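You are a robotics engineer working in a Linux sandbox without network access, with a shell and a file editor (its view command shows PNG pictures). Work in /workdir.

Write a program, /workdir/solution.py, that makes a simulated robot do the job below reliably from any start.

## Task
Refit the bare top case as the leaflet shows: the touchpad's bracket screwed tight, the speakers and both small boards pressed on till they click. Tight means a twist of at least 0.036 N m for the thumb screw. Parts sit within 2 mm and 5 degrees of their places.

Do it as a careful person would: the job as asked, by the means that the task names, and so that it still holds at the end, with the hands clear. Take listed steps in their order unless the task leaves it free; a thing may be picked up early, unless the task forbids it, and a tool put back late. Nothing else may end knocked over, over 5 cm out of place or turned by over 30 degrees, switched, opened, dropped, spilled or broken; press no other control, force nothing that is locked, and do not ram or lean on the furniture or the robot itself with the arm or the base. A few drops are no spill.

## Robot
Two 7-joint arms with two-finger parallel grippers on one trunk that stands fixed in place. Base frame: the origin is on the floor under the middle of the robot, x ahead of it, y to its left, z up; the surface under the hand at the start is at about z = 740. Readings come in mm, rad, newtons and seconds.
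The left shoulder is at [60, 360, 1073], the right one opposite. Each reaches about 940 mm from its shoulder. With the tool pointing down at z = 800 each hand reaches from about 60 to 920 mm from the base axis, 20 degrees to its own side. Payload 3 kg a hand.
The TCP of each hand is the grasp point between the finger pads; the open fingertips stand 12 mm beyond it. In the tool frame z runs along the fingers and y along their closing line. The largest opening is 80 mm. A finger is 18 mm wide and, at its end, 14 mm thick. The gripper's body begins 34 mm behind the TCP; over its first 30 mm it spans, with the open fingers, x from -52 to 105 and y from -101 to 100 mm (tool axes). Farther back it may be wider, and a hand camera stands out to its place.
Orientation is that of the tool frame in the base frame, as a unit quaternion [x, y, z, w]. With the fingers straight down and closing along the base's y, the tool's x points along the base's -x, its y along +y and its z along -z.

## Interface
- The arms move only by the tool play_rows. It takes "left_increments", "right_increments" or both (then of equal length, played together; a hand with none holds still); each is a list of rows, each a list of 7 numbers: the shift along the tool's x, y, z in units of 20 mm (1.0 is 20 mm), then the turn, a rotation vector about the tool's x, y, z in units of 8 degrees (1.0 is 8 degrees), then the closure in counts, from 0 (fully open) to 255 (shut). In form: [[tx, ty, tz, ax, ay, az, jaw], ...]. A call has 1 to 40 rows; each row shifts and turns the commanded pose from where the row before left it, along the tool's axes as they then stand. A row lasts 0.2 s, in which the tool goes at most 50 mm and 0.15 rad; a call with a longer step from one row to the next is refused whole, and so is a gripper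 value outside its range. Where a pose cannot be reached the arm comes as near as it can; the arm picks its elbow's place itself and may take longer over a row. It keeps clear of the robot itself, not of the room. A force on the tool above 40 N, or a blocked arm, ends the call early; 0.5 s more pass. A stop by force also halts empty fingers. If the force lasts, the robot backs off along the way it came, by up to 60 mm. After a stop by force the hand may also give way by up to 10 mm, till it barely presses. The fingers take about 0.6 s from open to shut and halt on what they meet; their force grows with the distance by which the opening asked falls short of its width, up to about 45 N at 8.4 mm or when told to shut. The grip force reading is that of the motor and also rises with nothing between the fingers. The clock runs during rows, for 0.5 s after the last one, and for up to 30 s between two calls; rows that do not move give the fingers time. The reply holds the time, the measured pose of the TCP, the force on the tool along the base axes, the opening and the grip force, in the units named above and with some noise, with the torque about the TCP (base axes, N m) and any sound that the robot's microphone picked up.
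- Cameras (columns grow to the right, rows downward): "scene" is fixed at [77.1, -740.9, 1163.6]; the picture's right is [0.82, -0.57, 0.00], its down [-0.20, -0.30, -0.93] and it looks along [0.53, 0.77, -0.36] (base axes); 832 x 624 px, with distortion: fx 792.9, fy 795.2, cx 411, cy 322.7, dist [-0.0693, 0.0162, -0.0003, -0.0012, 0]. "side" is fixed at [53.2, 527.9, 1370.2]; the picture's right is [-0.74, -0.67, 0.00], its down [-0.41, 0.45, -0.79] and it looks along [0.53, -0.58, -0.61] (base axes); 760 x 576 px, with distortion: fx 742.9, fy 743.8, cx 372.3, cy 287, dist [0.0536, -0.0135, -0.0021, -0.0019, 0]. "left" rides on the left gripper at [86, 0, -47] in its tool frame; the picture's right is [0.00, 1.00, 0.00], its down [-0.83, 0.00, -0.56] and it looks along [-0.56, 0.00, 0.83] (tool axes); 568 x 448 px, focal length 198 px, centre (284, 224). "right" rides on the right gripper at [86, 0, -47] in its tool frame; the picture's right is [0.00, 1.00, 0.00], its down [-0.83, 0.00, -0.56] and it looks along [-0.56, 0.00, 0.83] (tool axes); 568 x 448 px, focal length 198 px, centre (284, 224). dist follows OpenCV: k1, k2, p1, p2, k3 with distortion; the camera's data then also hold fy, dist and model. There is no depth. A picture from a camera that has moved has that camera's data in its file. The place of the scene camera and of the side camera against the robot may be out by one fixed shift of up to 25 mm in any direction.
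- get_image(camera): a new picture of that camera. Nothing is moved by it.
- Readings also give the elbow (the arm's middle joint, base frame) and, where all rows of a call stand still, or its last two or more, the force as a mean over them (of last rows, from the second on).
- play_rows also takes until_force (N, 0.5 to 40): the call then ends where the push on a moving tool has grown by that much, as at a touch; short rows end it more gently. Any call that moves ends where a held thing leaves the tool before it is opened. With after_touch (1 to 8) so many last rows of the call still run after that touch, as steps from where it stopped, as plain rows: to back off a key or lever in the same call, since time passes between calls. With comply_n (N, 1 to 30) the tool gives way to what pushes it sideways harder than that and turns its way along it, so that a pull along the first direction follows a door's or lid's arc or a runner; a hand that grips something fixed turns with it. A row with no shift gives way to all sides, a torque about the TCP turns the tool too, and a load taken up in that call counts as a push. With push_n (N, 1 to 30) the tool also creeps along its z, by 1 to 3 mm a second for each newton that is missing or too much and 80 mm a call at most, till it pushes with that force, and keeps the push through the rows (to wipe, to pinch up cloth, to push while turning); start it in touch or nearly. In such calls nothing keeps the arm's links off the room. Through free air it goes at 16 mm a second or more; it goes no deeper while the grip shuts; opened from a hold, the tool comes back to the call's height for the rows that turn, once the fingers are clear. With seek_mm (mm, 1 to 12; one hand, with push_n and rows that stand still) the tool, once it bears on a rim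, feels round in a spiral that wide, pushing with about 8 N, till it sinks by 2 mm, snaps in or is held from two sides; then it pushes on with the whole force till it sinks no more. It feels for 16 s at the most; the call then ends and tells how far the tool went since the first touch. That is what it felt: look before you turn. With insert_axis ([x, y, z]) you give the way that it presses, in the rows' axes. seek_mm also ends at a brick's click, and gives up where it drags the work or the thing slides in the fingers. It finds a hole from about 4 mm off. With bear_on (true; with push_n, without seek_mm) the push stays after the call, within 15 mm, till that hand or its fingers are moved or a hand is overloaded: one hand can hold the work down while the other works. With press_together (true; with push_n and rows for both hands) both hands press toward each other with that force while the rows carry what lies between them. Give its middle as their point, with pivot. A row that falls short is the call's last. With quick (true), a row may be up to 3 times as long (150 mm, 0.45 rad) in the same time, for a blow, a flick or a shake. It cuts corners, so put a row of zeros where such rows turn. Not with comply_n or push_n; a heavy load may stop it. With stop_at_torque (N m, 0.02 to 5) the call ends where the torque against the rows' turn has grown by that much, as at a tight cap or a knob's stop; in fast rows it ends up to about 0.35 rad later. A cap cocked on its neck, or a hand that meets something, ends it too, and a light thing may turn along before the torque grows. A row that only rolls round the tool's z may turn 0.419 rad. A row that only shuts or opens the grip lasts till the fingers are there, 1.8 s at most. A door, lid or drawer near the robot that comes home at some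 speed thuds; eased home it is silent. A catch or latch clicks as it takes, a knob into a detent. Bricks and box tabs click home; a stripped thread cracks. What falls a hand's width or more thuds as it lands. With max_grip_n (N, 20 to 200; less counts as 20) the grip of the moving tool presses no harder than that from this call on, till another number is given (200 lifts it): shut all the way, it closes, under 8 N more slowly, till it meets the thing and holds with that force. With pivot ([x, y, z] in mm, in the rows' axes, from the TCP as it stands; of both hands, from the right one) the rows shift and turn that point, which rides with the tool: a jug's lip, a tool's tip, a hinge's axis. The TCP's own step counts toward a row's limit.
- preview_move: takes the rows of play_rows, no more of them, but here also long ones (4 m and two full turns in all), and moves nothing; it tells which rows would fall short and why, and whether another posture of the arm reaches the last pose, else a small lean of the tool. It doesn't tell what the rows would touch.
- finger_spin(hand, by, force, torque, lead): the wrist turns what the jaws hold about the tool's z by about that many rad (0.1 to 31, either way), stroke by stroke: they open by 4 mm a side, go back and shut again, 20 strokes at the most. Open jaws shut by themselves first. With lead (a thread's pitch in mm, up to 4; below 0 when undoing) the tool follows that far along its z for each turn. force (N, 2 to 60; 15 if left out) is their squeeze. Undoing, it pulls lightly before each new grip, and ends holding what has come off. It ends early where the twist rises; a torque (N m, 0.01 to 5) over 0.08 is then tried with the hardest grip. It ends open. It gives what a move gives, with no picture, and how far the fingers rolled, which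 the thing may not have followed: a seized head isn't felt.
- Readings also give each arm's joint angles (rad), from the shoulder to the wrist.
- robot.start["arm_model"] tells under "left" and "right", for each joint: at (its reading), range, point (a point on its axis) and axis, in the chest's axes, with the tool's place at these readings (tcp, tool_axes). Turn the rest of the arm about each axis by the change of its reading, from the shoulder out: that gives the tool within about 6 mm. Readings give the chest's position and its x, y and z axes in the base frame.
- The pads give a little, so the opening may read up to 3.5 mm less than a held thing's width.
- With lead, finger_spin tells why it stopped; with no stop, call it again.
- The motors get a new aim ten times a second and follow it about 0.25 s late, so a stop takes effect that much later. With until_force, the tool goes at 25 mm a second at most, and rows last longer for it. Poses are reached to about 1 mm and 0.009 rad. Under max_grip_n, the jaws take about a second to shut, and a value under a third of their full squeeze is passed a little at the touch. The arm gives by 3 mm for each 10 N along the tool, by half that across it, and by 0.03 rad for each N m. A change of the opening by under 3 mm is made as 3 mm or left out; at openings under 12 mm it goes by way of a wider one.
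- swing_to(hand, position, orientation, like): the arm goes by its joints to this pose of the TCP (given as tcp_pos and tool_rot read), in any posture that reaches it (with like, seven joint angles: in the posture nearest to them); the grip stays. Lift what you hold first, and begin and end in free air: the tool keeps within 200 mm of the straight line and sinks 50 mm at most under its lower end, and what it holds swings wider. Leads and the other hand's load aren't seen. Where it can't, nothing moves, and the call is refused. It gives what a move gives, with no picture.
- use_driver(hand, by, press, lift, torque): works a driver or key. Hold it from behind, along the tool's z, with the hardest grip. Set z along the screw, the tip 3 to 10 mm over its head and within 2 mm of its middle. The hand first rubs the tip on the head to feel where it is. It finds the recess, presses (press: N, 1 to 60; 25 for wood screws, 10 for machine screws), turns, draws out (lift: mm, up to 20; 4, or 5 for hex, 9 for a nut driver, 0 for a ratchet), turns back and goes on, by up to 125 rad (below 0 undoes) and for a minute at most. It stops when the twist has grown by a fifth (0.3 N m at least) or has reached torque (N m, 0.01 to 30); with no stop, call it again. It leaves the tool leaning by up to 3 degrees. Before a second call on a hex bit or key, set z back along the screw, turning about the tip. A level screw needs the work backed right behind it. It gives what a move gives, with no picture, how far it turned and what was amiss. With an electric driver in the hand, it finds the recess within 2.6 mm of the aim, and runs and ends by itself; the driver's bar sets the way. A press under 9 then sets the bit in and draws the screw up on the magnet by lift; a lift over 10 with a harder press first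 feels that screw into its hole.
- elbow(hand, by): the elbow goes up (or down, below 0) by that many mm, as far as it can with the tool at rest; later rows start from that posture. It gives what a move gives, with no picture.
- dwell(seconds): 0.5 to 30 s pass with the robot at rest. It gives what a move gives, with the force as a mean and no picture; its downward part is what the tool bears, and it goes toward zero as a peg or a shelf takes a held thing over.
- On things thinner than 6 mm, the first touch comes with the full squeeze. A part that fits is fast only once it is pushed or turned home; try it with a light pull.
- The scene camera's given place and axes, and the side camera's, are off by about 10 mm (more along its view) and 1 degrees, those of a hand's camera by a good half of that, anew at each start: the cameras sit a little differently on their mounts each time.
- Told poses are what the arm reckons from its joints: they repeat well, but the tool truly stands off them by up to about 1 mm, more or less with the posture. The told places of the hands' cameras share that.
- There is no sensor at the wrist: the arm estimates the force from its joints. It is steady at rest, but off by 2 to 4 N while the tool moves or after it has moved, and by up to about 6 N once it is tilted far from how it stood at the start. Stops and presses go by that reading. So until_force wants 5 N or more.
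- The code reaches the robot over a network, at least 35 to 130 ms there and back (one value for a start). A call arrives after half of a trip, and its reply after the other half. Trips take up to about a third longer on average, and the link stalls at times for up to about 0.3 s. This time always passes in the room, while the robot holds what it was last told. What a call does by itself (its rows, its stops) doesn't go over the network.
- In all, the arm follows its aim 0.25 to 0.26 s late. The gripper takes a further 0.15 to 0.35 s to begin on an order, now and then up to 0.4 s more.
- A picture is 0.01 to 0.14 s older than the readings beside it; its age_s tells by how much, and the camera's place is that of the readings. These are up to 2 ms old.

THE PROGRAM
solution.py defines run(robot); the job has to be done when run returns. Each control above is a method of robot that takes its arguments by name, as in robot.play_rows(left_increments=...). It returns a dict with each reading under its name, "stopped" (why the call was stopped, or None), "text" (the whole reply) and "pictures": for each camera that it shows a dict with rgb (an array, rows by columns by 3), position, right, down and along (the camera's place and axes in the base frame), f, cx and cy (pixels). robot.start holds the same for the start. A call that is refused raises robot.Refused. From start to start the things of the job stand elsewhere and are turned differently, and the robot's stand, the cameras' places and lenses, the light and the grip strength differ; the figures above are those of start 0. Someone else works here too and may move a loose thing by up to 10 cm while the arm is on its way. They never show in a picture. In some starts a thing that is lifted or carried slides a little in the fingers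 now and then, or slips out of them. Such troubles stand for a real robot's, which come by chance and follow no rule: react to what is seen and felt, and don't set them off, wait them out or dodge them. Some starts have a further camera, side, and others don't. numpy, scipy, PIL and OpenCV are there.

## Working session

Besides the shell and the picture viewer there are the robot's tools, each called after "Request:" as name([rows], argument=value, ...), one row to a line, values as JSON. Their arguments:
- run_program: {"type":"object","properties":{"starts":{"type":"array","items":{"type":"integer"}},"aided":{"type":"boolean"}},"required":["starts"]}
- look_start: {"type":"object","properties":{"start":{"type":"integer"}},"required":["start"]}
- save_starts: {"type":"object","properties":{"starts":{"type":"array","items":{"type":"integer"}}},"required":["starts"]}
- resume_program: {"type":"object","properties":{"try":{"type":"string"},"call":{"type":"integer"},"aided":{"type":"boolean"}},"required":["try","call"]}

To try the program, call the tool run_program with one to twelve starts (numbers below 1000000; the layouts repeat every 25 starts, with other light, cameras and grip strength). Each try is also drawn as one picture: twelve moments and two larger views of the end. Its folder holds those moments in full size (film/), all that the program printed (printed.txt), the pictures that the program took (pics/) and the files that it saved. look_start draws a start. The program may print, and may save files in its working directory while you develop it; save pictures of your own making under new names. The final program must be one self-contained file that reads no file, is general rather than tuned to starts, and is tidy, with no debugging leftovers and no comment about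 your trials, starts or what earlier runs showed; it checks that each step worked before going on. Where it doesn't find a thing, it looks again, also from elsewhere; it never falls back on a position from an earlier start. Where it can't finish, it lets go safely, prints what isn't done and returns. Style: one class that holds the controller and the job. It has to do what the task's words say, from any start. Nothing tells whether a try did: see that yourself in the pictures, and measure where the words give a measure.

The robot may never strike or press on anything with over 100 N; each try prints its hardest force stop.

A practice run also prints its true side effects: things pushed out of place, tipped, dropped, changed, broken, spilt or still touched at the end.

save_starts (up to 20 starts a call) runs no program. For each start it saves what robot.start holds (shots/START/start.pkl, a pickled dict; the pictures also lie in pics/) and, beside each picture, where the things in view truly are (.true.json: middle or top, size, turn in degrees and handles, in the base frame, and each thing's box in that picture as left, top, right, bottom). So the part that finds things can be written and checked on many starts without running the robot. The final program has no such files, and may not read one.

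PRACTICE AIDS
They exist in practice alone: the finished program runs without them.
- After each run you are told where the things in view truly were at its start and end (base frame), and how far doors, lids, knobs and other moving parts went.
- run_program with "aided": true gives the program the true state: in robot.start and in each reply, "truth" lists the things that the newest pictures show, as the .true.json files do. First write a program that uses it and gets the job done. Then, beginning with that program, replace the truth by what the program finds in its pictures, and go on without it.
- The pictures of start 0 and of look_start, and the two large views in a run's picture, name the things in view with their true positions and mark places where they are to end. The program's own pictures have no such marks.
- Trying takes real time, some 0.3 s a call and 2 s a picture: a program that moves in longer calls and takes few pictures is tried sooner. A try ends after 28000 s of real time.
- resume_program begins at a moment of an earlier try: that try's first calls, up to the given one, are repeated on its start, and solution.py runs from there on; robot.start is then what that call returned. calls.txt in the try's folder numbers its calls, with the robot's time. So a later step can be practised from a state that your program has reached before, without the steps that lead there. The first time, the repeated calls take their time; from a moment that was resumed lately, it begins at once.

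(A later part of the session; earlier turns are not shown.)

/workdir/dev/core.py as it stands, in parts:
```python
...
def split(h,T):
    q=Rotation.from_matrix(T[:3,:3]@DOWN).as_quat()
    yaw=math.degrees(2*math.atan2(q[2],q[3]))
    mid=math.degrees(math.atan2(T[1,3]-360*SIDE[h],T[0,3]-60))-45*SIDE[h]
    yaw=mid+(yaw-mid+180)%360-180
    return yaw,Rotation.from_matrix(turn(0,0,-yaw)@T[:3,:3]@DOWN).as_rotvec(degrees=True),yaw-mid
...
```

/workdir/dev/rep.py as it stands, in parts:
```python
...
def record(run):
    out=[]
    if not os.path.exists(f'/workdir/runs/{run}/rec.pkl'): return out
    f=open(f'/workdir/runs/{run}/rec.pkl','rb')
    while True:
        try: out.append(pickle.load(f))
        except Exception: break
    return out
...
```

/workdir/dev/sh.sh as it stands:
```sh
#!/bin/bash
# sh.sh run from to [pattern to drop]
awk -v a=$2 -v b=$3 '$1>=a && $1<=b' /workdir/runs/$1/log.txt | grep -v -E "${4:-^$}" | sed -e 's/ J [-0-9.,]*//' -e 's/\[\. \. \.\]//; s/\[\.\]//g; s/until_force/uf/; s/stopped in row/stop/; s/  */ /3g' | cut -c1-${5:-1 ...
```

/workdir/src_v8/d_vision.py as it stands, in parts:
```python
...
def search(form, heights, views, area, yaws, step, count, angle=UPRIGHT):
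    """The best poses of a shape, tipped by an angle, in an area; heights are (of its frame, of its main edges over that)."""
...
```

```bash
cd /workdir; diff src_v5/c_models.py src/c_models.py; for v in 5 6; do echo == $v; grep -A16 "def refit_grip" src_v$v/f_class.py; done; cat dev/rep.py
```

```text
25c25,27
<                  solid(75, -248, 10, 65, MAT, 8), solid(50, 237, 13, 25, MAT, 4), solid(-45, 250, 17, 36, MAT, 4),
---
>                  solid(78, -250, 13, 68, MAT, 8), solid(50, 237, 13, 25, MAT, 4), solid(-45, 250, 18, 43, MAT, 4),
>                  solid(-135.5, 200, 7, 18, MAT, 3.5), solid(-135.5, 300, 7, 18, MAT, 3.5),
>                  solid(-10, -215, 6.5, 15.5, MAT, 3.5), solid(-10, -305, 8, 18, MAT, 3.5),
35c37
< THUMB_SCREW = Record(form=SCREW, depth=2)
---
> THUMB_SCREW = Record(form=SCREW, width=9.6, depth=2, clicks=False)
54c56,57
<                     *[circle(0, side * 26.8, radius, 2.65) for side in BOTH for radius in (1.9, 5.4)])),
---
>                     *[circle(0, side * 26.8, radius, 2.65) for side in BOTH for radius in (1.9, 5.4)]),
>                beneath(outline(0, 0, 8.15, 21.55, 0), *[circle(0, side * 26.8, radius, 0) for side in BOTH for radius in (1.9, 5.4)])),
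66c69,71
<                mark(*[circle(0, side * 77.9, 2.1, 1.3, count=16) for side in BOTH])),
---
>                mark(*[circle(0, side * 77.9, 2.1, 1.3, count=16) for side in BOTH]),
>                beneath(outline(0, 0, 7.85, 84.8, 0, step=4), outline(0, 0, 7.9, 59.8, 7.4, step=4),
>                        *[circle(0, side * 77.9, 2.1, 0, count=16) for side in BOTH])),
== 5
    def refit_grip(self, view):
        """Measure how the held thing sits in the fingers, where it may have slid."""
        thing, tool = self.held, self.told(self.held.hand)
        guess, axes = tool @ inverse(thing.grip.tool), np.abs(thing.grip.tool[:3, :3])
        measure = partial(fit, thing.form, views=[view], spread=np.r_[axes @ (0.3, 0.1, 0.8), 0.2, 0.2, 0.2], reaches=(3, 2, 1.5, 1.5))
        found, support = measure(guess)
        if thing.form is SCREW:
            slid = best_of(measure(raised(guess, lift)) for lift in (-1.5, 1.5))
        else:
            slid = measure(guess, spread=np.r_[axes @ (3, 0.1, 3), axes @ (0.2, 5, 0.2)], reaches=(8, 6, 4, 3, 2, 1.5, 1.5))
        found, support = slid if slid[1] > support + 0.1 else (found, support)
        if support < 0.3 or thing.form is SCREW and not 7.5 < (inverse(found) @ tool)[2, 3] < 12.5:
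            raise RuntimeError("it has slid in the fingers")
        thing.pose, thing.grip.tool = found, inverse(found) @ tool

    def look(self, hand):
        self.reckon_like(hand)
== 6
    def refit_grip(self, view):
        """Measure how the held thing sits in the fingers, where it may have slid."""
        thing, tool = self.held, self.told(self.held.hand)
        guess, axes = tool @ inverse(thing.grip.tool), np.abs(thing.grip.tool[:3, :3])
        measure = partial(fit, thing.form, views=[view], spread=np.r_[axes @ (0.3, 0.1, 0.8), 0.2, 0.2, 0.2], reaches=(3, 2, 1.5, 1.5))
        found, support = measure(guess)
        if thing.form is SCREW:
            slid = best_of(measure(raised(guess, lift)) for lift in (-1.5, 1.5))
        else:
            slid = measure(guess, spread=np.r_[axes @ (3, 0.1, 3), axes @ (0.2, 5, 0.2)], reaches=(8, 6, 4, 3, 2, 1.5, 1.5))
        found, support = slid if slid[1] > support + 0.1 else (found, support)
        if support < 0.3 or thing.form is SCREW and not 7.5 < (inverse(found) @ tool)[2, 3] < 12.5:
            raise RuntimeError("it has slid in the fingers")
        thing.pose, thing.grip.tool = found, inverse(found) @ tool

    def look(self, hand):
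        self.reckon_like(hand)
"""replay a recorded run; hook(n, job) is called before call n"""
from lib import *
import re
def record(run):
    out=[]
    if not os.path.exists(f'/workdir/runs/{run}/rec.pkl'): return out
    f=open(f'/workdir/runs/{run}/rec.pkl','rb')
    while True:
        try: out.append(pickle.load(f))
        except Exception: break
    return out
def toldof(r,h): return pose(r[h+'_tcp_pos'],Rotation.from_quat(r[h+'_tool_rot']).as_matrix())
class Run:
    def __init__(s,run):
        s.R=record(run); s.name=run; s.start=int(run.split('start')[1]); s.mount={}; s.case=None; s.dir=d=f'/workdir/runs/{run}/'
        pngs=sorted([f for f in os.listdir(d+'pics') if f.endswith('.png') and not f.startswith('000_')],key=lambda f:int(f.split('_')[0])); s.im={}; w={'l':80,'r':80}
        s.lines=open(d+'log.txt').read().split('\n')
        for l in s.lines:
            if m:=re.search(r'#(\d+) ([lr]) .* w ([\d.]+) F',l): w[m[2]]=float(m[3])
            if m:=re.search(r'#(\d+) image (\w+)',l): f=pngs[len(s.im)]; assert m[2] in f; s.im[int(m[1])]=(m[2],d+'pics/'+f,w[m[2][0]])
        fn=d+'cal.pkl'
        if os.path.exists(fn): s.mount,s.case=pickle.load(open(fn,'rb'))
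        else:
            mount={}; C=[]
            for h in SIDE:
                m,c,sup=calibrate([s.view(i) for i in s.im if i>2 and s.im[i][0]==h][:5],casec(s.start)); mount[h]=m; C.append(c)
            s.mount,s.case=mount,dict(zip(SIDE,C)); pickle.dump((s.mount,s.case),open(fn,'wb'))
    def picture(s,n):
        h,f,w=s.im[n]; p=dict(s.R[n][2]['pictures'][h]) if s.R else json.load(open(f[:-3]+'json')); p['rgb']=cv2.imread(f)[...,::-1].copy(); return p
    def view(s,n):
        h,f,w=s.im[n]; p=s.picture(n); Rm=np.c_[p['right'],p['down'],p['along']]; tcp=np.array(p['position'])-Rm@CAMERA[:3,:3].T@CAMERA[:3,3]
        if s.R:
            k=n
            while h+'_tcp_pos' not in s.R[k][2]: k-=1
            tcp=np.array(s.R[k][2][h+'_tcp_pos'])
        v=view_of(p,tcp,w,s.mount.get(h,np.eye(4))); v.hand=h; v.name=f'{s.name[:3]}/{s.start}#{n}'; v.rgb=p['rgb']; v.tool=v.told@inverse(CAMERA); return v
    def truth(s,n,name='thumb screw'):
        t=s.R and s.R[n][2].get('truth') or []; t=t['things'] if isinstance(t,dict) else t
        return [x for x in t if x['name']==name]
def crop(v,P,r=16,s=300,txt=''):
    q=moved(inverse(v.camera),P); u=project(v,q); k=r*v.focal/q[2]
    M=np.array([[-s/(2*k),0,s/2+u[0]*s/(2*k)],[0,-s/(2*k),s/2+u[1]*s/(2*k)]])
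    im=cv2.warpAffine(v.rgb[...,::-1].copy(),M,(s,s),flags=cv2.INTER_CUBIC); im=(255*(im/255.)**0.7).astype(np.uint8); cv2.putText(im,txt or v.name,(3,14),0,0.5,(0,0,255),1); v.M=M; return im
def draw(im,v,form,T,col=(0,255,255)):
    P,u,n=visible(v,form,inverse(v.camera)@T)
    for q in u@v.M[:,:2].T+v.M[:,2]: cv2.circle(im,(int(round(q[0])),int(round(q[1]))),1,col,-1)
    return im
def before(R,i,k=2): return [R.view(int(n)) for n in re.findall(r'#(\d+) image','\n'.join(R.lines[:i]))[-k:]]
def job(R,hand='right'):
    st=pickle.load(open(f'/workdir/shots/{R.start%25}/start.pkl','rb')); J=Refit(Record(start=st)); J.case=R.case[hand]
    J.leaflet=Record(pose=J.case@level(150,0,BENCH),form=UNSEEN_LEAFLET_ROOM)
    fits=[m for l in R.lines[:90] if (m:=re.search(r'fit LEAFLET.*-> \[<(\S+) (\S+) (\S+) y(\S+) t\S+> ([\d.]+)',l))]
    m=max(fits,key=lambda m:float(m[5]))
    if float(m[5])>.5: J.leaflet=Record(pose=J.case@level(*map(float,m.group(1,2,3,4))),form=LEAFLET_ROOM)
    return J
def rel(J,f): 
    if f is None: return None
    T=inverse(J.case)@f; return '<%.1f %.1f %.1f y%.0f r%.0f t%.0f>'%(*T[:3,3],heading(T),roll(T),tilt(T))
```

```bash
cd /workdir; cat > dev/t80.py <<'EOF'
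import re,glob,os,sys
from collections import defaultdict
S=defaultdict(list)
for d in sorted(glob.glob('/workdir/runs/02[01348]_*')):
    L=open(d+'/log.txt').read().split('\n')
    for i,l in enumerate(L):
        if 'refit_grip .' in l and 'screw' not in L[i+1]:
            ms=[re.search(r'fit (\w+) <(\S+) (\S+) (\S+) y(\S+) t(\S+)> -> \[<(\S+) (\S+) (\S+) y(\S+) t(\S+)> ([\d.]+)',L[i+k]) for k in (1,2)]
            if not all(ms): continue
            a,b=ms; k=a[1]; S[k,d.split('/')[-1][:3]].append(float(a[12]))
            if float(b[12])>float(a[12])+0.1:
                ho=[m[1] for x in L[i:i+45] if (m:=re.search(r'height_over .* -> (\S+)',x))]
                print(d.split('/')[-1],i,k,'z',a[4],'sup',a[12],b[12],'d',[round(float(b[7+j])-float(a[2+j]),1) for j in range(3)],'t',a[6],b[11],'ho',ho[:4])
import numpy as np
for k in sorted(S): print(k,len(S[k]),np.percentile(S[k],[0,10,50,90]).round(2))
EOF
python dev/t80.py
```

```text
021_start226 298 touchpad z 20.6 sup 0.70 0.88 d [1.1, 0.0, -0.5] t 0.5 0.1 ho ['-0.45', '-0.45', '-0.45']
021_start233 1517 port z 28.6 sup 0.64 0.76 d [0.0, -1.5, 0.6] t 0.1 0.8 ho ['1.96', '1.96', '1.96']
021_start243 1159 power z 27.1 sup 0.59 0.74 d [0.0, 1.0, -0.5] t 0.3 2.4 ho ['0.54', '0.54', '0.54']
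021_start243 1234 port z 26.5 sup 0.53 0.73 d [0.0, 0.2, 0.0] t 0.3 2.0 ho ['1.35', '1.35', '1.35']
021_start244 966 port z 26.2 sup 0.63 0.80 d [0.0, -0.4, 0.0] t 0.2 1.8 ho ['4.61', '3.93', '-0.48']
021_start244 1053 bar z 11.5 sup 0.57 0.68 d [0.0, 2.0, 2.7] t 0.3 0.7 ho ['2.25', '2.25', '1.77']
021_start246 1084 power z 28.3 sup 0.55 0.71 d [-0.1, -0.1, -0.1] t 0.4 2.1 ho ['1.45', '1.45', '1.45']
021_start246 1156 port z 28.5 sup 0.70 0.80 d [0.0, -0.5, 0.2] t 0.4 2.0 ho ['1.84', '1.84', '1.84']
021_start246 1163 port z 11.2 sup 0.63 0.74 d [0.0, -0.7, -0.2] t 0.4 1.9 ho ['1.84', '1.84', '1.84']
021_start249 1603 port z 27.9 sup 0.66 0.78 d [-0.1, -0.6, 0.5] t 0.1 1.4 ho ['5.03', '1.13', '1.13']
021_start249 1686 bar z 11.7 sup 0.51 0.63 d [0.0, 1.3, 0.3] t 0.2 0.7 ho ['0.39', '0.39', '0.39']
023_start257 920 port z 26.3 sup 0.54 0.70 d [0.0, -0.5, 0.7] t 0.2 1.8 ho ['1.34', '1.34', '1.34']
023_start259 914 power z 26.3 sup 0.50 0.79 d [0.0, 1.2, -1.5] t 0.2 0.4 ho ['2.99', '2.99', '2.99']
023_start262 1019 port z 27.3 sup 0.55 0.75 d [0.0, -0.7, 0.1] t 0.2 1.3 ho ['1.41', '1.41', '1.41']
023_start263 847 power z 27.4 sup 0.63 0.74 d [0.0, -0.1, 0.3] t 0.2 2.1 ho ['0.88', '0.88', '0.88']
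023_start267 959 port z 26.3 sup 0.47 0.69 d [0.0, -0.4, 0.0] t 0.1 1.9 ho ['1.37', '1.37', '1.37']
023_start270 1069 port z 11.8 sup 0.60 0.73 d [0.0, -0.8, 0.0] t 0.3 2.0 ho ['1.81', '1.81', '1.81']
024_start259 1097 port z 26.8 sup 0.52 0.65 d [0.1, -3.1, 1.2] t 0.4 0.6 ho ['6.74', '6.75', '1.97']
024_start276 997 power z 25.6 sup 0.70 0.81 d [0.0, -0.7, 0.0] t 0.2 1.2 ho ['1.47', '1.47', '1.47']
024_start279 1126 bar z 24.6 sup 0.64 0.76 d [0.0, -0.7, 1.3] t 0.2 1.1 ho ['0.66', '0.66', '0.66']
024_start283 156 touchpad z 21.4 sup 0.60 0.82 d [0.5, 0.0, 1.1] t 0.2 1.7 ho ['0.99', '0.99', '0.99']
024_start290 1055 port z 26.0 sup 0.56 0.73 d [0.0, -0.6, 0.1] t 0.1 1.6 ho ['2.04', '2.04', '2.04']
024_start291 154 touchpad z 21.6 sup 0.63 0.77 d [0.0, -0.2, 0.1] t 0.2 1.0 ho ['-0.45', '-0.45', '-0.45']
024_start291 1193 port z 27.0 sup 0.65 0.76 d [0.0, -1.1, -0.1] t 0.1 1.4 ho ['1.72', '1.72', '1.72']
024_start293 1120 port z 27.0 sup 0.60 0.73 d [0.0, -0.3, -0.1] t 0.1 1.6 ho ['1.50', '1.50', '1.50']
024_start294 1291 bar z 25.9 sup 0.52 0.66 d [0.0, 1.8, 2.3] t 0.2 0.3 ho ['8.84', '8.84', '2.44']
024_start297 208 touchpad z 3.6 sup 0.56 0.70 d [0.0, 0.7, 0.2] t 0.2 0.6 ho ['0.36', '0.36', '0.36']
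028_start300 1175 bar z 26.1 sup 0.52 0.68 d [0.0, -0.1, 4.3] t 0.4 1.8 ho ['4.15', '4.15', '4.05']
028_start302 157 touchpad z 21.9 sup 0.56 0.67 d [2.6, 0.0, -1.7] t 0.1 3.0 ho ['1.56', '1.56', '1.56']
028_start302 232 touchpad z 21.0 sup 0.67 0.86 d [0.1, 0.7, 0.1] t 0.0 0.4 ho ['-0.24', '-0.24', '-0.24']
028_start304 1049 port z 26.4 sup 0.50 0.73 d [0.1, -0.8, 0.7] t 0.2 1.2 ho ['1.82', '1.82', '1.82']
028_start304 1126 bar z 25.3 sup 0.60 0.72 d [0.0, -0.2, 0.9] t 0.1 0.5 ho ['8.48', '8.44', '1.86']
028_start304 1133 bar z 11.6 sup 0.38 0.61 d [0.0, -3.1, 1.9] t 0.2 0.4 ho ['8.48', '8.44', '1.86']
028_start305 906 power z 26.4 sup 0.71 0.84 d [0.0, -0.5, 0.8] t 0.2 1.4 ho ['5.50', '5.37', '2.24']
028_start307 912 port z 27.0 sup 0.47 0.77 d [0.0, -0.5, 0.2] t 0.2 1.5 ho ['1.05', '1.05', '1.05']
028_start307 919 port z 11.7 sup 0.72 0.87 d [0.0, 0.9, -0.2] t 0.3 1.4 ho ['1.05', '1.05', '1.05']
028_start308 1067 port z 26.5 sup 0.51 0.64 d [0.0, 0.0, 0.1] t 0.3 1.7 ho ['0.86', '0.86', '0.86']
028_start308 1074 port z 11.7 sup 0.55 0.67 d [0.0, 0.3, 0.2] t 0.2 1.6 ho ['0.86', '0.86', '0.86']
028_start310 1266 bar z 25.9 sup 0.38 0.50 d [0.0, 0.8, 1.7] t 0.3 0.8 ho ['2.66', '2.56', '2.56']
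028_start316 1220 bar z 13.3 sup 0.60 0.74 d [0.0, 2.3, 2.7] t 0.4 0.3 ho ['8.76', '1.80', '1.80']
028_start319 957 port z 27.1 sup 0.59 0.71 d [0.1, -0.7, -0.1] t 0.4 2.0 ho ['4.05', '0.96', '0.96']
028_start323 955 port z 11.7 sup 0.47 0.65 d [0.0, -0.8, 1.1] t 0.2 1.7 ho ['4.75', '0.87', '0.87']
('bar', '021') 24 [0.47 0.52 0.6  0.71]
('bar', '023') 22 [0.49 0.54 0.59 0.7 ]
('bar', '024') 22 [0.51 0.52 0.6  0.65]
('bar', '028') 24 [0.38 0.42 0.6  0.73]
('bracket', '021') 24 [0.63 0.68 0.74 0.79]
('bracket', '023') 24 [0.63 0.68 0.74 0.79]
('bracket', '024') 22 [0.6  0.68 0.75 0.79]
('bracket', '028') 24 [0.65 0.66 0.74 0.78]
('port', '021') 24 [0.53 0.63 0.74 0.84]
('port', '023') 22 [0.47 0.55 0.63 0.78]
('port', '024') 22 [0.52 0.6  0.69 0.82]
('port', '028') 24 [0.47 0.5  0.65 0.78]
('power', '021') 24 [0.55 0.63 0.76 0.85]
('power', '023') 24 [0.5  0.65 0.78 0.83]
('power', '024') 22 [0.47 0.7  0.78 0.86]
('power', '028') 24 [0.64 0.68 0.76 0.84]
('speaker', '021') 48 [0.79 0.82 0.85 0.87]
('speaker', '023') 48 [0.75 0.82 0.86 0.88]
('speaker', '024') 44 [0.74 0.79 0.86 0.89]
('speaker', '028') 48 [0.77 0.82 0.86 0.89]
('touchpad', '021') 24 [0.65 0.7  0.79 0.84]
('touchpad', '023') 24 [0.59 0.75 0.83 0.86]
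('touchpad', '024') 24 [0.56 0.63 0.82 0.87]
('touchpad', '028') 26 [0.56 0.69 0.82 0.87]
```

```bash
cd /workdir; dev/sh.sh 028_start302 130 205 'image|CASE|refit|settle|line_up|come_down|lift|#.* [lr] [0-9]+ .*F \[.*\] $' 170 | head -50; echo; dev/sh.sh 028_start302 961 1130 'image|CASE|refit|settle|line_up|come_down|lift|#.* [lr] [0-9]+ .*F \[.*\] $|LEAFLET' 170 | head -60
```

```text
 135.2    #76 l 20 <38.4 7.3 43.2 y-40.0 t0.0> w 79.9 F [-1.7, 0.6, 0.3] 
 139.8    recognise touchpad<73.2 -21.2 2.8 y-2.1 t3.4>
 139.8     fit_part touchpad <73.2 -21.2 2.8 y-2.1 t3.4> [. .] [10] -> [<74.0 -21.7 2.3 y-2.2 t3.9> 0.85] 
 139.8    recognise -> <74.0 -21.7 2.3 y-2.2 t3.9> 
 139.8   sits touchpad<74.0 -21.7 2.3 y-2.2 t3.9> <-50.1 0.0 -3.8 y0.0 t0.0>
 139.8   sits -> False 
 139.8   plan touchpad<74.0 -21.7 2.3 y-2.2 t3.9> [40] [[<-50.6 1.1 -3.9 y0.1 t0.0> 0]] -> plan(left c5.1 w14 <-50.6 1.1 -3.9 y0.1 t0.0>) 
 139.8   take touchpad<74.0 -21.7 2.3 y-2.2 t3.9> plan(left c5.1 w14 <-50.6 1.1 -3.9 y0.1 t0.0>) 200
 139.8    #78 l 7 <73.5 -3.5 50.5 y-2.1 t11.9> w 21.6 F [-1.4, 1.4, -0.7] 
 141.9    confirm touchpad<74.0 -21.7 2.3 y-2.2 t3.9> .
 141.9     fit touchpad <74.0 -21.7 2.3 y-2.2 t3.9> [6] [4] [10] -> [<74.0 -21.8 2.3 y-2.3 t3.8> 0.83] 
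 141.9     fit touchpad <74.0 -21.8 2.3 y-2.3 t3.8> [6] [1.50 1.50] [10] -> [<74.1 -21.9 2.3 y-2.3 t3.8> 0.85] 
 141.9      #80 l 3 <73.4 -3.4 34.3 y-2.1 t11.9> w 21.6 F [-1.9, 0.5, -0.9] 
 143.2      #81 l 1 <73.3 -3.5 34.5 y-2.1 t11.9> w 21.6 F [-1.9, 0.4, -0.8] 
 143.9      #82 l 1 <73.5 -4.2 34.8 y-2.1 t11.9> w 21.6 F [-1.1, 1.2, -0.4] 
 144.7     #83 l 5 <73.6 -4.3 24.8 y-2.1 t11.9> w 21.6 F [-0.8, 0.2, 0.1] uf=6 
 146.5    #84 l 3 <73.6 -4.3 24.6 y-2.1 t11.9> w 13.0 F [-0.8, 0.3, 0.0] max_grip_n=200 
 148.0    #85 l 4 <73.6 -4.4 36.5 y-2.1 t11.9> w 13.0 F [-1.8, 1.2, -0.3] uf=15 
 149.4    #86 l 2 <73.5 -4.6 49.2 y-2.2 t11.9> w 13.0 F [-0.8, -0.5, -1.5] 
 150.3   lower_onto <-50.1 0.0 -3.8 y0.0 t0.0>
 150.3     #87 l 6 <-50.6 18.1 44.1 y-0.2 t8.3> w 12.7 F [-2.2, 0.0, -0.2] 
 152.1      fit touchpad <-50.9 0.1 21.9 y-0.2 t0.1> -> [<-50.8 0.1 20.8 y-0.2 t0.1> 0.56] 
 152.1      fit touchpad <-50.9 0.1 21.9 y-0.2 t0.1> -> [<-48.3 0.1 20.2 y-0.2 t3.0> 0.67] 
 152.1     #89 l 3 <-51.8 18.1 28.6 y-0.2 t5.4> w 12.7 F [-1.3, 0.7, 0.6] 
 153.3      fit touchpad <-50.8 0.1 4.7 y-0.1 t0.2> -> [<-50.7 0.1 4.5 y-0.2 t0.1> 0.64] 
 153.3      fit touchpad <-50.8 0.1 4.7 y-0.1 t0.2> -> [<-51.1 0.1 5.5 y-0.1 t3.9> 0.62] 
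 153.3      #91 l 1 <-51.8 18.3 28.9 y-0.2 t5.4> w 12.7 F [-1.4, 0.7, 0.6] 
 154.2      #92 l 1 <-51.0 17.9 27.4 y-0.2 t5.4> w 12.7 F [-1.6, 0.4, 0.1] 
 154.9    #93 l 5 <-49.9 17.6 21.8 y-0.2 t5.5> w 12.7 F [-0.8, 1.1, 1.0] uf=6 stop 5 (left hand): FORCE
 156.6    height_over <-50.1 0.0 -3.8 y0.0 t0.0> -> 1.56 
 156.6    height_over <-50.1 0.0 -3.8 y0.0 t0.0> -> 1.56 
 156.6    height_over <-50.1 0.0 -3.8 y0.0 t0.0> -> 1.56 
 156.6   release 
 156.6    #94 l 3 <-50.7 18.3 21.7 y-0.2 t5.4> w 15.7 F [-1.1, 0.8, 0.0] 
 157.8    #95 l 3 <-51.0 18.5 24.9 y-0.2 t5.4> w 15.7 F [-0.9, 0.6, -0.6] 
 158.9    #96 l 3 <-51.4 17.6 25.1 y-0.2 t5.4> w 21.6 F [-0.7, 0.5, -0.5] 
 160.3    #97 l 4 <-51.2 17.5 50.6 y-0.2 t5.4> w 21.6 F [-0.5, 0.5, -0.1] 
 161.6   examine touchpad<-48.7 -0.5 -2.2 y-0.1 t0.2> left
 161.6    #98 l 3 <-3.5 0.1 36.8 y0.2 t0.2> w 79.4 F [-1.5, 0.7, -1.1] 
 163.4    #100 l 18 <-71.1 -39.4 37.3 y-119.7 t0.4> w 79.4 F [-0.8, 0.3, -0.8] 
 167.6    recognise touchpad<-48.7 -0.5 -2.2 y-0.1 t0.2>
 167.6     fit_part touchpad <-48.7 -0.5 -2.2 y-0.1 t0.2> [. .] [10] -> [<-45.9 0.1 -3.4 y0.3 t0.1> 0.36] 
 167.6     find_part touchpad [. .] [4] 752.45 f -> [<-52.7 0.1 -2.4 y0.3 t4.5> 0.81] (2s)
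 167.6    recognise -> <-52.7 0.1 -2.4 y0.3 t4.5> 
 167.6   sits touchpad<-52.7 0.1 -2.4 y0.3 t4.5> <-50.1 0.0 -3.8 y0.0 t0.0>
 167.6   sits -> False 
 167.6  install !! RuntimeError('it does not sit in its place')
 167.6  install touchpad <-50.1 0.0 -3.8 y0.0 t0.0>
 167.6   make_room touchpad<-52.9 -0.0 -2.3 y0.2 t4.5> <-50.1 0.0 -3.8 y0.0 t0.0>
 167.6   plan touchpad<-52.9 -0.0 -2.3 y0.2 t4.5> [40] [[<-50.1 0.0 -3.8 y0.0 t0.0> 0]] -> plan(left c0.7 w14 <-50.1 0.0 -3.8 y0.0 t0.0>) 

 961.3    recognise port<-30.7 -105.0 2.1 y0.0 t0.2>
 961.3     fit_part port <-30.7 -105.0 2.1 y0.0 t0.2> [. .] [10] -> [<-30.7 -104.7 2.2 y0.1 t0.0> 0.79] 
 961.3    recognise -> <-30.7 -104.7 2.2 y0.1 t0.0> 
 961.3   sits port<-30.7 -104.7 2.2 y0.1 t0.0> <-31.1 -105.0 2.0 y0.0 t0.0>
 961.3   sits -> True 
 961.3  install -> True 
 961.3 persist -> True 
 961.3 persist support bar f
 961.3  install bar <46.0 0.0 1.0 y0.0 t0.0>
 961.3   make_room bar<-106.2 -275.1 2.1 y1.9 t0.0> <46.0 0.0 1.0 y0.0 t0.0>
 961.3   plan bar<-106.2 -275.1 2.1 y1.9 t0.0> [100] [[<45.9 0.0 1.0 y0.0 t0.0> 0]] -> plan(right c7.0 w16 <45.9 0.0 1.0 y0.0 t0.0>) 
 961.3   examine bar<-106.2 -275.1 2.1 y1.9 t0.0> right
 961.3    #482 r 6 <-71.0 -304.6 42.1 y-40.3 t0.4> w 79.9 F [-0.1, 0.4, 0.9] 
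 963.3    #484 r 18 <-97.2 -230.7 42.1 y79.8 t0.1> w 79.9 F [-1.1, -1.6, 1.1] 
 967.5    recognise bar<-106.2 -275.1 2.1 y1.9 t0.0>
 967.5     fit_part bar <-106.2 -275.1 2.1 y1.9 t0.0> [. .] [10] -> [<-106.1 -275.2 3.6 y1.8 t0.1> 0.65] 
 967.5     find_part bar [. .] [4] 752.23 f -> [<-105.8 -275.2 3.5 y1.8 t4.3> 0.73] 
 967.5    recognise -> <-105.8 -275.2 3.5 y1.8 t4.3> 
 967.5   sits bar<-105.8 -275.2 3.5 y1.8 t4.3> <46.0 0.0 1.0 y0.0 t0.0>
 967.5   sits -> False 
 967.5   plan bar<-105.8 -275.2 3.5 y1.8 t4.3> [100] [[<45.9 0.0 1.0 y0.0 t0.0> 0]] -> plan(right c6.1 w16 <45.9 0.0 1.0 y0.0 t0.0>) 
 967.5   take bar<-105.8 -275.2 3.5 y1.8 t4.3> plan(right c6.1 w16 <45.9 0.0 1.0 y0.0 t0.0>) 200
 967.5    #486 r 4 <-105.7 -299.9 44.5 y92.2 t9.0> w 24.3 F [-1.9, 0.1, 1.5] 
 970.7    confirm bar<-105.8 -275.2 3.5 y1.8 t4.3> .
 970.7     fit bar <-105.8 -275.2 3.5 y1.8 t4.3> [6] [4] [10] -> [<-105.8 -275.0 3.6 y1.7 t4.4> 0.73] 
 970.7     fit bar <-105.8 -275.0 3.6 y1.7 t4.4> [6] [1.50 1.50] [10] -> [<-106.0 -274.9 3.7 y1.8 t4.4> 0.81] 
 970.7      #488 r 3 <-105.5 -300.3 29.0 y92.2 t9.0> w 24.3 F [-0.9, 0.3, 1.3] 
 972.0      #489 r 1 <-106.6 -299.7 30.1 y92.2 t9.0> w 24.3 F [-0.9, -0.2, 0.7] 
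 972.7     #490 r 5 <-106.5 -299.3 19.2 y92.2 t9.0> w 24.3 F [-0.9, -0.5, 1.6] uf=6 
 974.3    #491 r 3 <-106.4 -299.4 19.4 y92.2 t9.1> w 14.9 F [-0.4, -0.7, 1.9] max_grip_n=200 
 975.8    #492 r 4 <-107.0 -298.9 31.4 y92.2 t9.0> w 14.9 F [-0.7, -0.6, -0.3] uf=15 
 977.3    #493 r 2 <-106.8 -298.9 44.4 y92.2 t9.0> w 14.9 F [-0.9, -0.4, -0.5] 
 978.2   lower_onto <46.0 0.0 1.0 y0.0 t0.0>
 978.2     #494 r 13 <47.2 -24.7 41.7 y89.9 t7.9> w 14.9 F [-1.2, -1.7, 0.3] 
 981.4      fit bar <47.5 -0.3 25.9 y-0.3 t0.5> -> [<47.4 -0.2 25.6 y-0.4 t0.5> 0.76] 
 981.4      fit bar <47.5 -0.3 25.9 y-0.3 t0.5> -> [<47.4 0.2 27.4 y-0.4 t1.6> 0.59] 
 981.4     #496 r 3 <47.6 -24.7 28.7 y89.9 t7.9> w 14.9 F [-0.5, -0.5, 1.1] 
 982.6      fit bar <47.7 -0.2 12.6 y-0.3 t0.5> -> [<47.7 -0.2 12.6 y-0.3 t0.5> 0.70] 
 982.6      fit bar <47.7 -0.2 12.6 y-0.3 t0.5> -> [<47.7 -0.9 14.0 y-0.5 t0.5> 0.74] 
 982.6      #498 r 1 <47.7 -24.5 28.7 y89.9 t7.9> w 14.9 F [-0.6, -0.4, 1.1] 
 983.5      #499 r 1 <46.2 -25.1 27.7 y90.4 t7.9> w 14.9 F [-0.8, -0.1, 0.5] 
 984.2      #500 r 1 <46.1 -25.0 27.5 y90.4 t7.9> w 14.9 F [-0.8, -0.2, 0.4] 
 985.0    #501 r 7 <46.4 -24.4 17.4 y90.4 t7.9> w 14.9 F [-1.9, -0.5, 2.2] uf=6 stop 7 (right hand): FORCE
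 987.0    height_over <46.0 0.0 1.0 y0.0 t0.0> -> 0.35 
 987.0    height_over <46.0 0.0 1.0 y0.0 t0.0> -> 0.35 
 987.0    height_over <46.0 0.0 1.0 y0.0 t0.0> -> 0.35 
 987.0   release 
 987.0    #502 r 3 <46.3 -24.4 17.3 y90.4 t7.9> w 17.8 F [-1.8, -0.2, 1.6] 
 988.1    #503 r 3 <46.6 -24.6 21.3 y90.4 t7.9> w 17.8 F [-1.5, -0.9, 0.6] 
 989.3    #504 r 3 <46.6 -24.5 21.4 y90.4 t7.9> w 24.0 F [-1.4, -0.8, 0.6] 
 990.6    #505 r 4 <46.1 -25.0 46.0 y90.4 t7.9> w 24.0 F [-0.5, -0.5, -1.1] 
 992.0   examine bar<46.3 0.1 1.4 y0.2 t0.5> right
 992.0    #506 r 14 <0.6 0.7 41.1 y179.9 t0.2> w 79.9 F [-0.9, 0.2, 1.7] 
 995.5    #508 r 20 <10.9 -28.9 41.5 y39.7 t0.3> w 79.9 F [-1.3, 0.2, 0.4] 
1000.1    recognise bar<46.3 0.1 1.4 y0.2 t0.5>
1000.1     fit_part bar <46.3 0.1 1.4 y0.2 t0.5> [. .] [10] -> [<45.1 -0.1 1.3 y0.2 t0.1> 0.61] 
1000.1     find_part bar [. .] [4] 752.12 f -> [<6.5 -10.4 16.8 y0.1 t45.8> 0.70] (10s)
1000.1    recognise -> <6.5 -10.4 16.8 y0.1 t45.8> 
1000.1    #510 r 3 <5.6 -10.8 56.9 y39.7 t0.3> w 79.9 F [0.3, -0.7, 0.0] 
1011.3    #512 r 20 <-36.4 5.0 56.4 y159.8 t0.5> w 79.9 F [-1.4, 0.5, 1.5] 
```

```bash
cd /workdir; awk '$1>=1226 && $1<=1252' runs/028_start316/log.txt | grep -v -E "image|fit|height_over" | cut -c1-260 | head -30; echo; awk '$1>=1005 && $1<=1030' runs/028_start319/log.txt | grep -v -E "image|fit " | cut -c1-300 | head -24; echo; grep -n -B8 -A8 REFUSED runs/028_start308/log.txt | cut -c1-220
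```

```text
1226.2     settle left <46.0 22.7 26.3 y-90.1 t14.6> 84.80
1226.2      #592 l 2 <46.2 22.9 27.8 y-90.2 t14.3> w 14.8 F [0.7, 0.2, -2.1] J 0.0,1.4,0.6,0.8,-0.4,1.0,-1.2  
1227.5      #593 l 1 <46.2 23.0 26.6 y-90.2 t14.3> w 14.8 F [0.9, 0.3, -2.0] J 0.0,1.4,0.6,0.8,-0.4,1.0,-1.2  
1228.3    #594 l 7 <46.5 23.4 24.1 y-90.1 t14.5> w 14.8 F [1.3, 2.8, -1.5] J 0.0,1.4,0.6,0.8,-0.4,1.0,-1.2 until_force=6 stopped in row 4 (left hand): FORCE
1229.7    push left 10
1229.7     #595 l 8 <46.7 24.2 17.2 y-90.2 t14.3> w 14.8 F [-3.5, 5.8, 9.2] J 0.0,1.4,0.6,0.7,-0.4,1.0,-1.2 push_n=10 
1232.0   release 
1232.0    #596 l 3 <46.5 24.2 17.0 y-90.2 t14.3> w 17.6 F [0.4, 0.5, -2.3] J 0.0,1.4,0.6,0.8,-0.4,1.0,-1.2  
1234.1    #597 l 3 <46.0 23.5 15.0 y-90.2 t14.3> w 17.6 F [0.8, 1.9, -0.6] J 0.0,1.4,0.6,0.8,-0.4,1.0,-1.2  
1235.3   release !! RuntimeError('the left arm has not arrived')
1235.3  install !! RuntimeError('the left arm has not arrived')
1235.3  #598 l 3 <46.1 23.6 15.0 y-90.2 t14.3> w 24.4 F [0.9, 1.9, 0.0] J 0.0,1.4,0.6,0.8,-0.4,1.0,-1.2  
1236.9  #599 l 4 <45.9 23.0 39.2 y-90.2 t14.3> w 24.4 F [0.0, 0.9, -3.7] J 0.0,1.3,0.6,0.8,-0.4,1.0,-1.2  
1238.3  install bar <46.0 0.0 1.0 y0.0 t0.0>
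1238.3   make_room bar<46.6 1.6 2.8 y-0.1 t0.3> <46.0 0.0 1.0 y0.0 t0.0>
1238.3   plan bar<46.6 1.6 2.8 y-0.1 t0.3> [100] [[<45.9 0.0 1.0 y0.0 t0.0> 0]] -> plan(left c10.7 w16 <45.9 0.0 1.0 y0.0 t0.0>) 
1238.3   examine bar<46.6 1.6 2.8 y-0.1 t0.3> left
1238.3    #600 l 14 <1.3 0.8 41.8 y-179.8 t0.1> w 79.6 F [0.6, -0.3, -2.9] J 0.0,1.2,0.7,1.0,-0.7,1.1,-2.5  
1241.8    #602 l 20 <11.7 30.1 42.1 y-40.1 t0.2> w 79.6 F [2.0, -0.6, -2.8] J 0.1,1.1,0.4,1.1,-0.4,1.0,-0.2  
1246.6    recognise bar<46.6 1.6 2.8 y-0.1 t0.3>
1246.6    recognise -> <46.6 -0.3 0.3 y-0.2 t0.0> 
1246.6   sits bar<46.6 -0.3 0.3 y-0.2 t0.0> <46.0 0.0 1.0 y0.0 t0.0>
1246.6   sits -> True 
1246.6   sits bar<46.6 -0.3 0.6 y-0.1 t0.0> <46.0 0.0 1.0 y0.0 t0.0>
1246.6   sits -> True 
1246.6  install -> True 
1246.6 persist -> True 
1246.6 persist clearing the hands f
1246.6  #604 l 16 <-425.7 428.9 236.8 y-10.0 t0.3> w 79.6 F [1.0, 0.4, -5.1] J -0.6,-0.6,0.2,2.9,0.1,0.9,-0.7  
1250.7  #605 r 2 <-423.9 -570.2 238.5 y10.1 t0.4> w 80.0 F [0.9, 0.1, 0.0] J 0.2,-0.7,-0.7,2.9,-0.5,1.0,-0.2  

1005.3    recognise port<-30.5 -105.4 1.7 y0.1 t0.2>
1005.3     fit_part port <-30.5 -105.4 1.7 y0.1 t0.2> [. .] [10] -> [<-30.8 -104.3 1.9 y0.0 t0.1> 0.81] 
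1005.3    recognise -> <-30.8 -104.3 1.9 y0.0 t0.1> 
1005.3   sits port<-30.8 -104.3 1.9 y0.0 t0.1> <-31.1 -105.0 2.0 y0.0 t0.0>
1005.3    refit_case right [. .]
1005.3   sits -> True 
1005.3  install -> True 
1005.3 persist -> True 
1005.3 persist support bar f
1005.3  install bar <46.0 0.0 1.0 y0.0 t0.0>
1005.3   make_room bar<-105.6 -275.5 3.7 y1.8 t0.1> <46.0 0.0 1.0 y0.0 t0.0>
1005.3   plan bar<-105.6 -275.5 3.7 y1.8 t0.1> [100] [[<46.0 -0.0 1.0 y0.0 t0.0> 0]] -> plan(left c7.0 w16 <46.0 -0.0 1.0 y0.0 t0.0>) 
1005.3   examine bar<-105.6 -275.5 3.7 y1.8 t0.1> left
1005.3    #482 r 16 <-426.1 -621.0 237.1 y10.1 t0.4> w 79.9 F [0.4, -0.1, -1.3] J -0.4,-0.6,-0.1,2.9,-0.1,0.9,-0.6  
1009.3    #483 l 24 <-143.8 -272.7 44.3 y-179.5 t0.3> w 79.5 F [1.1, -0.6, -0.1] J 0.3,1.2,0.7,1.1,-0.7,1.1,-2.1  
1014.7   examine !! RuntimeError('the left arm has not arrived')
1014.7  install !! RuntimeError('the left arm has not arrived')
1014.7  install bar <46.0 0.0 1.0 y0.0 t0.0>
1014.7   survey 
1014.7    #484 l 21 <-0.7 330.8 126.7 y-30.0 t14.7> w 79.5 F [-0.4, -1.4, -0.1] J -0.2,0.9,0.1,1.2,-0.3,1.3,-0.5  
1019.5    #486 l 11 <49.3 289.3 106.0 y-99.8 t0.2> w 79.5 F [0.0, 0.8, -0.8] J -0.3,1.0,0.4,1.1,-0.4,1.1,-1.6  
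1022.4    #488 l 11 <-34.2 23.8 111.4 y-30.0 t14.9> w 79.5 F [0.6, 1.8, -0.5] J 0.2,1.0,0.2,1.1,-0.2,1.4,-0.1  
1025.2    #490 l 4 <-9.5 -0.2 65.9 y-29.8 t0.4> w 79.5 F [0.3, 0.9, 2.1] J 0.1,1.0,0.2,1.3,-0.2,0.9,-0.1  
1026.7    #492 l 18 <-10.0 -0.4 65.7 y-150.0 t0.2> w 79.5 F [1.8, 2.5, 0.2] J -0.1,1.0,0.6,1.3,-0.6,1.0,-2.0  

695- 797.4      #360 l 3 <-149.3 -30.5 20.3 y0.3 t0.2> w 8.7 F [0.2, -0.1, 2.0] J 0.9,0.6,-0.2,2.2,0.2,0.4,0.6  
696- 798.6      #361 l 9 <-148.5 -31.1 13.3 y0.3 t0.1> w 8.7 F [-0.6, 1.1, 1.7] J 0.9,0.6,-0.2,2.2,0.2,0.4,0.6 until_force=6 stopped in row 7 (left hand): FORCE
697- 800.7      release 
698- 800.7       #362 l 3 <-148.5 -31.1 13.3 y0.3 t0.1> w 11.7 F [-0.4, 1.0, 1.5] J 0.9,0.6,-0.2,2.2,0.2,0.4,0.6  
699- 801.9       #363 l 3 <-148.5 -31.1 13.3 y0.3 t0.1> w 14.7 F [-0.3, 1.1, 1.6] J 0.9,0.6,-0.2,2.2,0.2,0.4,0.6  
700- 803.2       #364 l 4 <-149.2 -31.1 38.5 y0.3 t0.1> w 14.7 F [-0.2, -1.9, 1.3] J 0.9,0.5,-0.2,2.2,0.2,0.5,0.6  
701- 804.6  fasten -> False 
702- 804.6  #365 r 1 <-275.5 -517.4 237.1 y10.1 t0.2> w 20.5 F [-1.0, 0.0, -3.7] J -2.6,1.1,2.1,2.8,-0.9,1.2,0.1  
703: 805.5  #366 swing_to REFUSED it found no way there; nothing moved
704- 805.5  #367 r 1 <-275.5 -517.4 237.1 y10.0 t0.2> w 20.5 F [-1.0, -0.1, -3.7] J -2.6,1.1,2.1,2.8,-0.9,1.2,0.1  
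705- 806.4  #368 r swing_to <-274.4 -517.9 238.1 y9.8 t0.1> w 20.5 F [-0.2, -1.7, -2.9] J 0.0,-0.7,-0.5,2.9,-0.4,0.9,-0.3 position=[350.0, -500.0, 990.0] orientation=[-0.08715574274765815, 0.9961946980917454, 0.0, 0.0] l
706- 812.2  fasten <-68.2 -54.5 10.5 y0.0 t0.0>
707- 812.2   make_room screw<-148.5 -31.1 2.6 y0.2 t0.1> <-68.2 -54.5 10.5 y0.0 t0.0>
708- 812.2   examine screw<-148.5 -31.1 2.6 y0.2 t0.1>
709- 812.2    #369 l 3 <-104.3 -30.4 42.5 y0.3 t0.4> w 79.5 F [1.2, 0.2, 2.0] J 0.9,0.6,-0.2,2.0,0.2,0.5,0.5  
710- 813.5    #370 image left
711- 813.5    #371 l 18 <-173.3 -70.6 42.9 y-119.7 t0.5> w 79.5 F [0.2, -1.1, 1.4] J 0.6,0.5,0.2,2.1,-0.2,0.5,-1.1  
```

```bash
cd /workdir/dev; cat > t81.py <<'EOF'
from rep import *
R=record('028_start316')
for n in (594,595,596,597):
    name,k,r=R[n]; print(n,{a:(np.round(b,2).tolist() if a.endswith('increments') else b) for a,b in k.items()}); print('   ',[l for l in r['text'].split('\n') if not l.startswith(('right','chest','left_joint','left_elbow'))])
R=record('028_start319'); name,k,r=R[483]; print([l for l in r['text'].split('\n') if not l.startswith(('right','chest'))])
EOF
python t81.py; cd ..; grep -h -A8 "push_n=10 *$" runs/02[0134]*/log.txt | grep -E "push_n|#" | cut -c1-110 | sed -e 's/ J .*,[-0-9.]*//' | awk '/push_n=10 *$/{print "--"} {print}' | head -70
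```

```text
 300.6     #185 r 8 <-49.7 0.4 17.1 y89.8 t0.4> w 52.9 F [-3.1, -1.5, 8.6] pu
 302.8    #186 r 3 <-49.7 0.3 17.1 y89.8 t0.4> w 55.9 F [-0.5, -0.1, 0.9]  
 305.3    #187 r 3 <-49.7 0.3 17.2 y89.8 t0.4> w 61.7 F [-0.4, -0.2, 0.8]  
 306.9    #188 r 4 <-50.2 0.3 38.9 y89.8 t0.4> w 61.7 F [1.0, -1.2, -1.6]  
 308.2    #189 r 3 <-42.0 44.9 39.1 y80.2 t0.1> w 79.8 F [0.0, -0.7, 0.0]  
1043.6     #534 r 8 <46.1 1.3 14.9 y90.0 t0.0> w 14.7 F [-2.4, -3.8, 9.6] push
1045.8    #535 r 3 <45.9 1.3 14.8 y90.0 t0.0> w 17.6 F [1.0, -0.1, 1.5]  
1047.4    #536 r 3 <45.9 1.3 14.9 y90.0 t0.0> w 23.7 F [0.9, -0.1, 1.7]  
1049.0    #537 r 4 <46.4 0.7 36.8 y90.0 t0.2> w 23.7 F [0.9, -1.3, 0.2]  
1050.3    #538 r 3 <53.5 44.5 37.0 y79.9 t0.2> w 80.0 F [1.2, -0.2, 0.2]  
 906.1     #435 l 8 <-68.5 -105.3 18.0 y-90.2 t0.3> w 15.8 F [-0.7, 4.4, 9.2] 
 908.3    #436 l 15 <-68.5 -105.0 16.9 y-90.0 t0.3> w 15.8 F [-0.2, 1.9, 1.6] 
 910.6    #437 l 3 <-69.7 -105.1 16.8 y-90.0 t0.3> w 18.7 F [0.1, 2.1, 0.9]  
 911.7    #438 l 3 <-69.6 -105.1 16.8 y-90.5 t0.3> w 24.8 F [0.0, 2.0, 1.1]  
 913.3    #439 l 4 <-69.2 -105.3 41.4 y-90.5 t0.3> w 24.8 F [0.4, 2.0, -0.2]  
1258.6     #610 l 8 <-30.5 109.7 18.0 y-90.2 t0.5> w 11.1 F [-2.4, -0.3, 9.6] 
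1260.8    #611 l 15 <-30.8 109.7 17.0 y-90.2 t0.5> w 11.1 F [-1.1, 0.7, 2.5] u
1263.1    #612 l 3 <-30.7 109.7 17.1 y-90.2 t0.5> w 14.0 F [1.4, 0.2, -0.7]  
1265.2    #613 l 3 <-30.7 109.7 17.1 y-90.2 t0.5> w 20.0 F [1.4, 0.1, -0.7]  
1266.9    #614 l 4 <-31.9 110.5 41.2 y-90.2 t0.5> w 20.0 F [0.4, 1.7, -1.4]  
 967.1     #448 r 8 <-68.4 -105.4 18.0 y89.9 t0.3> w 15.9 F [-0.9, -0.8, 10.8]
 969.4    #449 r 15 <-68.7 -105.3 17.1 y89.9 t0.3> w 15.9 F [0.5, 0.1, 1.3] un
 971.5    #450 r 3 <-68.8 -105.4 16.6 y89.9 t0.3> w 18.8 F [2.0, -0.1, -0.6]  
 973.2    #451 r 3 <-68.8 -105.4 16.7 y89.9 t0.3> w 24.9 F [1.9, -0.1, -0.7]  
 974.9    #452 r 4 <-69.2 -104.8 41.4 y89.9 t0.3> w 24.9 F [1.7, 0.5, -2.1]  
 156.5     #93 l 8 <-49.8 17.7 16.0 y-89.7 t0.6> w 13.2 F [-2.3, 3.8, 6.5] pus
 158.7    #94 l 3 <-49.9 17.7 16.0 y-89.7 t0.6> w 16.2 F [-1.0, 1.3, 0.8]  
 160.3    #95 l 3 <-49.9 17.7 16.0 y-89.7 t0.6> w 22.2 F [-1.0, 1.4, 1.0]  
 161.9    #96 l 4 <-49.9 17.2 38.8 y-89.7 t0.6> w 22.2 F [-1.6, -0.8, -1.9]  
 163.2    #97 l 4 <-41.9 -44.0 33.4 y-80.0 t0.2> w 80.0 F [-1.4, 1.1, 0.2]  
1025.0     #515 l 8 <46.3 24.6 15.0 y-90.1 t0.5> w 15.1 F [-5.4, 3.4, 8.8] pus
1027.2    #516 l 3 <46.2 24.5 14.9 y-90.0 t0.4> w 18.1 F [-0.6, 0.7, 1.0]  
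1029.2    #517 l 3 <46.2 24.6 15.0 y-90.0 t0.4> w 24.1 F [-0.8, 0.6, 1.0]  
1030.6    #518 l 4 <46.4 24.7 35.4 y-90.0 t0.4> w 24.1 F [-0.9, 0.6, -1.1]  
1032.0    #519 l 6 <23.2 -39.1 36.8 y-120.3 t0.3> w 79.8 F [-0.1, 1.6, 0.0]  
 182.5     #107 l 8 <-49.7 17.6 15.8 y-90.0 t0.5> w 13.0 F [-2.3, 0.5, 10.5] p
 184.7    #108 l 3 <-49.7 17.7 15.8 y-89.9 t0.5> w 16.1 F [-0.2, 0.6, 2.0]  
 186.2    #109 l 3 <-49.7 18.1 14.7 y-89.9 t0.5> w 16.1 F [0.4, 1.0, 2.3]  
 187.4    #110 l 3 <-49.5 18.0 15.9 y-89.9 t0.5> w 22.0 F [0.1, 0.9, 2.5]  
 188.9    #111 l 4 <-50.2 18.1 40.4 y-89.9 t0.5> w 22.0 F [0.4, 0.5, 1.1]  
1797.4     #845 l 8 <-68.4 -106.1 19.0 y-90.3 t0.5> w 15.8 F [-4.0, 1.3, 10.0]
1799.6    #846 l 15 <-68.8 -105.9 17.9 y-90.3 t0.5> w 15.8 F [0.8, 0.0, 1.2] u
1802.0    #847 l 3 <-68.7 -105.5 17.8 y-90.3 t0.5> w 18.6 F [0.4, -1.0, 1.3]  
1803.2    #848 l 3 <-68.6 -105.5 21.7 y-90.3 t0.5> w 18.6 F [0.2, -0.6, -0.5] 
1804.4    #849 l 3 <-68.6 -105.5 21.8 y-90.3 t0.5> w 24.8 F [0.1, -0.6, -0.4] 
1842.9     #876 l 8 <-30.9 109.6 17.6 y-90.2 t0.8> w 10.8 F [-0.5, -1.2, 8.5]
1845.1    #877 l 15 <-31.4 109.5 16.6 y-90.2 t0.8> w 10.8 F [0.2, -1.0, -0.3]
1846.9    #878 l 3 <-31.1 110.3 16.4 y-90.2 t0.8> w 13.9 F [0.6, -1.7, -0.5] 
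1848.1    #879 l 3 <-30.8 110.4 19.9 y-90.2 t0.8> w 13.9 F [1.5, -1.2, 1.2]  
1849.3    #880 l 3 <-30.8 110.4 19.9 y-90.2 t0.8> w 20.1 F [1.6, -1.2, 1.3]  
 968.8     #472 r 8 <-30.4 -110.8 21.8 y89.8 t1.7> w 11.8 F [-5.9, -3.4, 8.9] 
 970.9     #473 r 8 <-31.8 -111.4 17.4 y89.4 t1.9> w 11.8 F [0.8, -0.5, 1.2] p
 973.2    #474 r 3 <-31.9 -111.4 17.2 y89.4 t1.9> w 14.9 F [-0.3, -0.8, 0.6]  
 974.4    #475 r 3 <-31.6 -111.5 21.3 y89.4 t1.9> w 14.9 F [-0.8, -1.1, 0.1]  
1015.0     #502 l 8 <46.4 23.9 15.9 y-90.1 t7.3> w 15.2 F [-3.9, 3.6, 10.7] pu
1017.3     #503 l 8 <45.1 25.8 15.7 y-87.9 t6.7> w 15.2 F [1.6, -1.3, 5.2] pus
1034.0    #504 l 3 <45.0 25.8 15.6 y-88.0 t6.7> w 18.3 F [-0.9, 0.5, 0.7]  
1035.6    #505 l 3 <43.7 27.1 14.8 y-88.5 t6.9> w 18.3 F [-0.8, 0.9, 0.3]  
1036.8    #506 l 3 <43.7 27.0 14.8 y-88.5 t6.9> w 24.5 F [-1.6, 0.7, -0.1]  
1617.5     #801 r 8 <-30.5 -110.0 17.9 y89.9 t1.0> w 11.8 F [-2.3, -3.2, 9.3]
1619.7    #802 r 15 <-30.8 -110.3 16.9 y89.8 t0.8> w 11.8 F [-0.4, -1.9, 0.9]
1621.8    #803 r 3 <-30.4 -109.4 15.9 y89.8 t1.3> w 14.6 F [1.0, -1.0, -0.5] 
1623.0    #804 r 3 <-30.7 -109.6 19.9 y89.8 t1.3> w 14.6 F [1.8, -0.5, -0.4] 
1624.2    #805 r 3 <-30.7 -109.6 19.9 y89.8 t1.3> w 20.6 F [1.7, -0.5, -0.4] 
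 834.7     #391 l 8 <-68.9 -105.8 18.4 y-90.2 t0.3> w 16.0 F [-2.7, 0.2, 9.4] 
 836.8    #392 l 15 <-68.9 -105.6 17.2 y-90.2 t0.3> w 16.0 F [-1.1, -0.8, 0.2]
 838.9    #393 l 3 <-68.9 -105.7 17.6 y-90.2 t0.3> w 18.9 F [-0.2, -1.2, 0.7] 
 840.1    #394 l 3 <-68.9 -105.7 21.4 y-90.2 t0.3> w 18.9 F [0.3, -0.9, 0.5]  
 841.2    #395 l 3 <-68.8 -105.8 21.4 y-90.2 t0.3> w 24.8 F [0.5, -1.0, 0.2]  
1057.2     #532 r 8 <-31.1 -108.1 25.1 y90.1 t15.1> w 11.8 F [-3.2, -2.5, 9.7]Traceback (most recent call last):
  File "/workdir/dev/t81.py", line 4, in <module>
    name,k,r=R[n]; print(n,{a:(np.round(b,2).tolist() if a.endswith('increments') else b) for a,b in k.items()}); print('   ',[l for l in r['text'].split('\n') if not l.startswith(('right','chest','left_joint','left_elbow'))])
             ~^^^
IndexError: list index out of range
```

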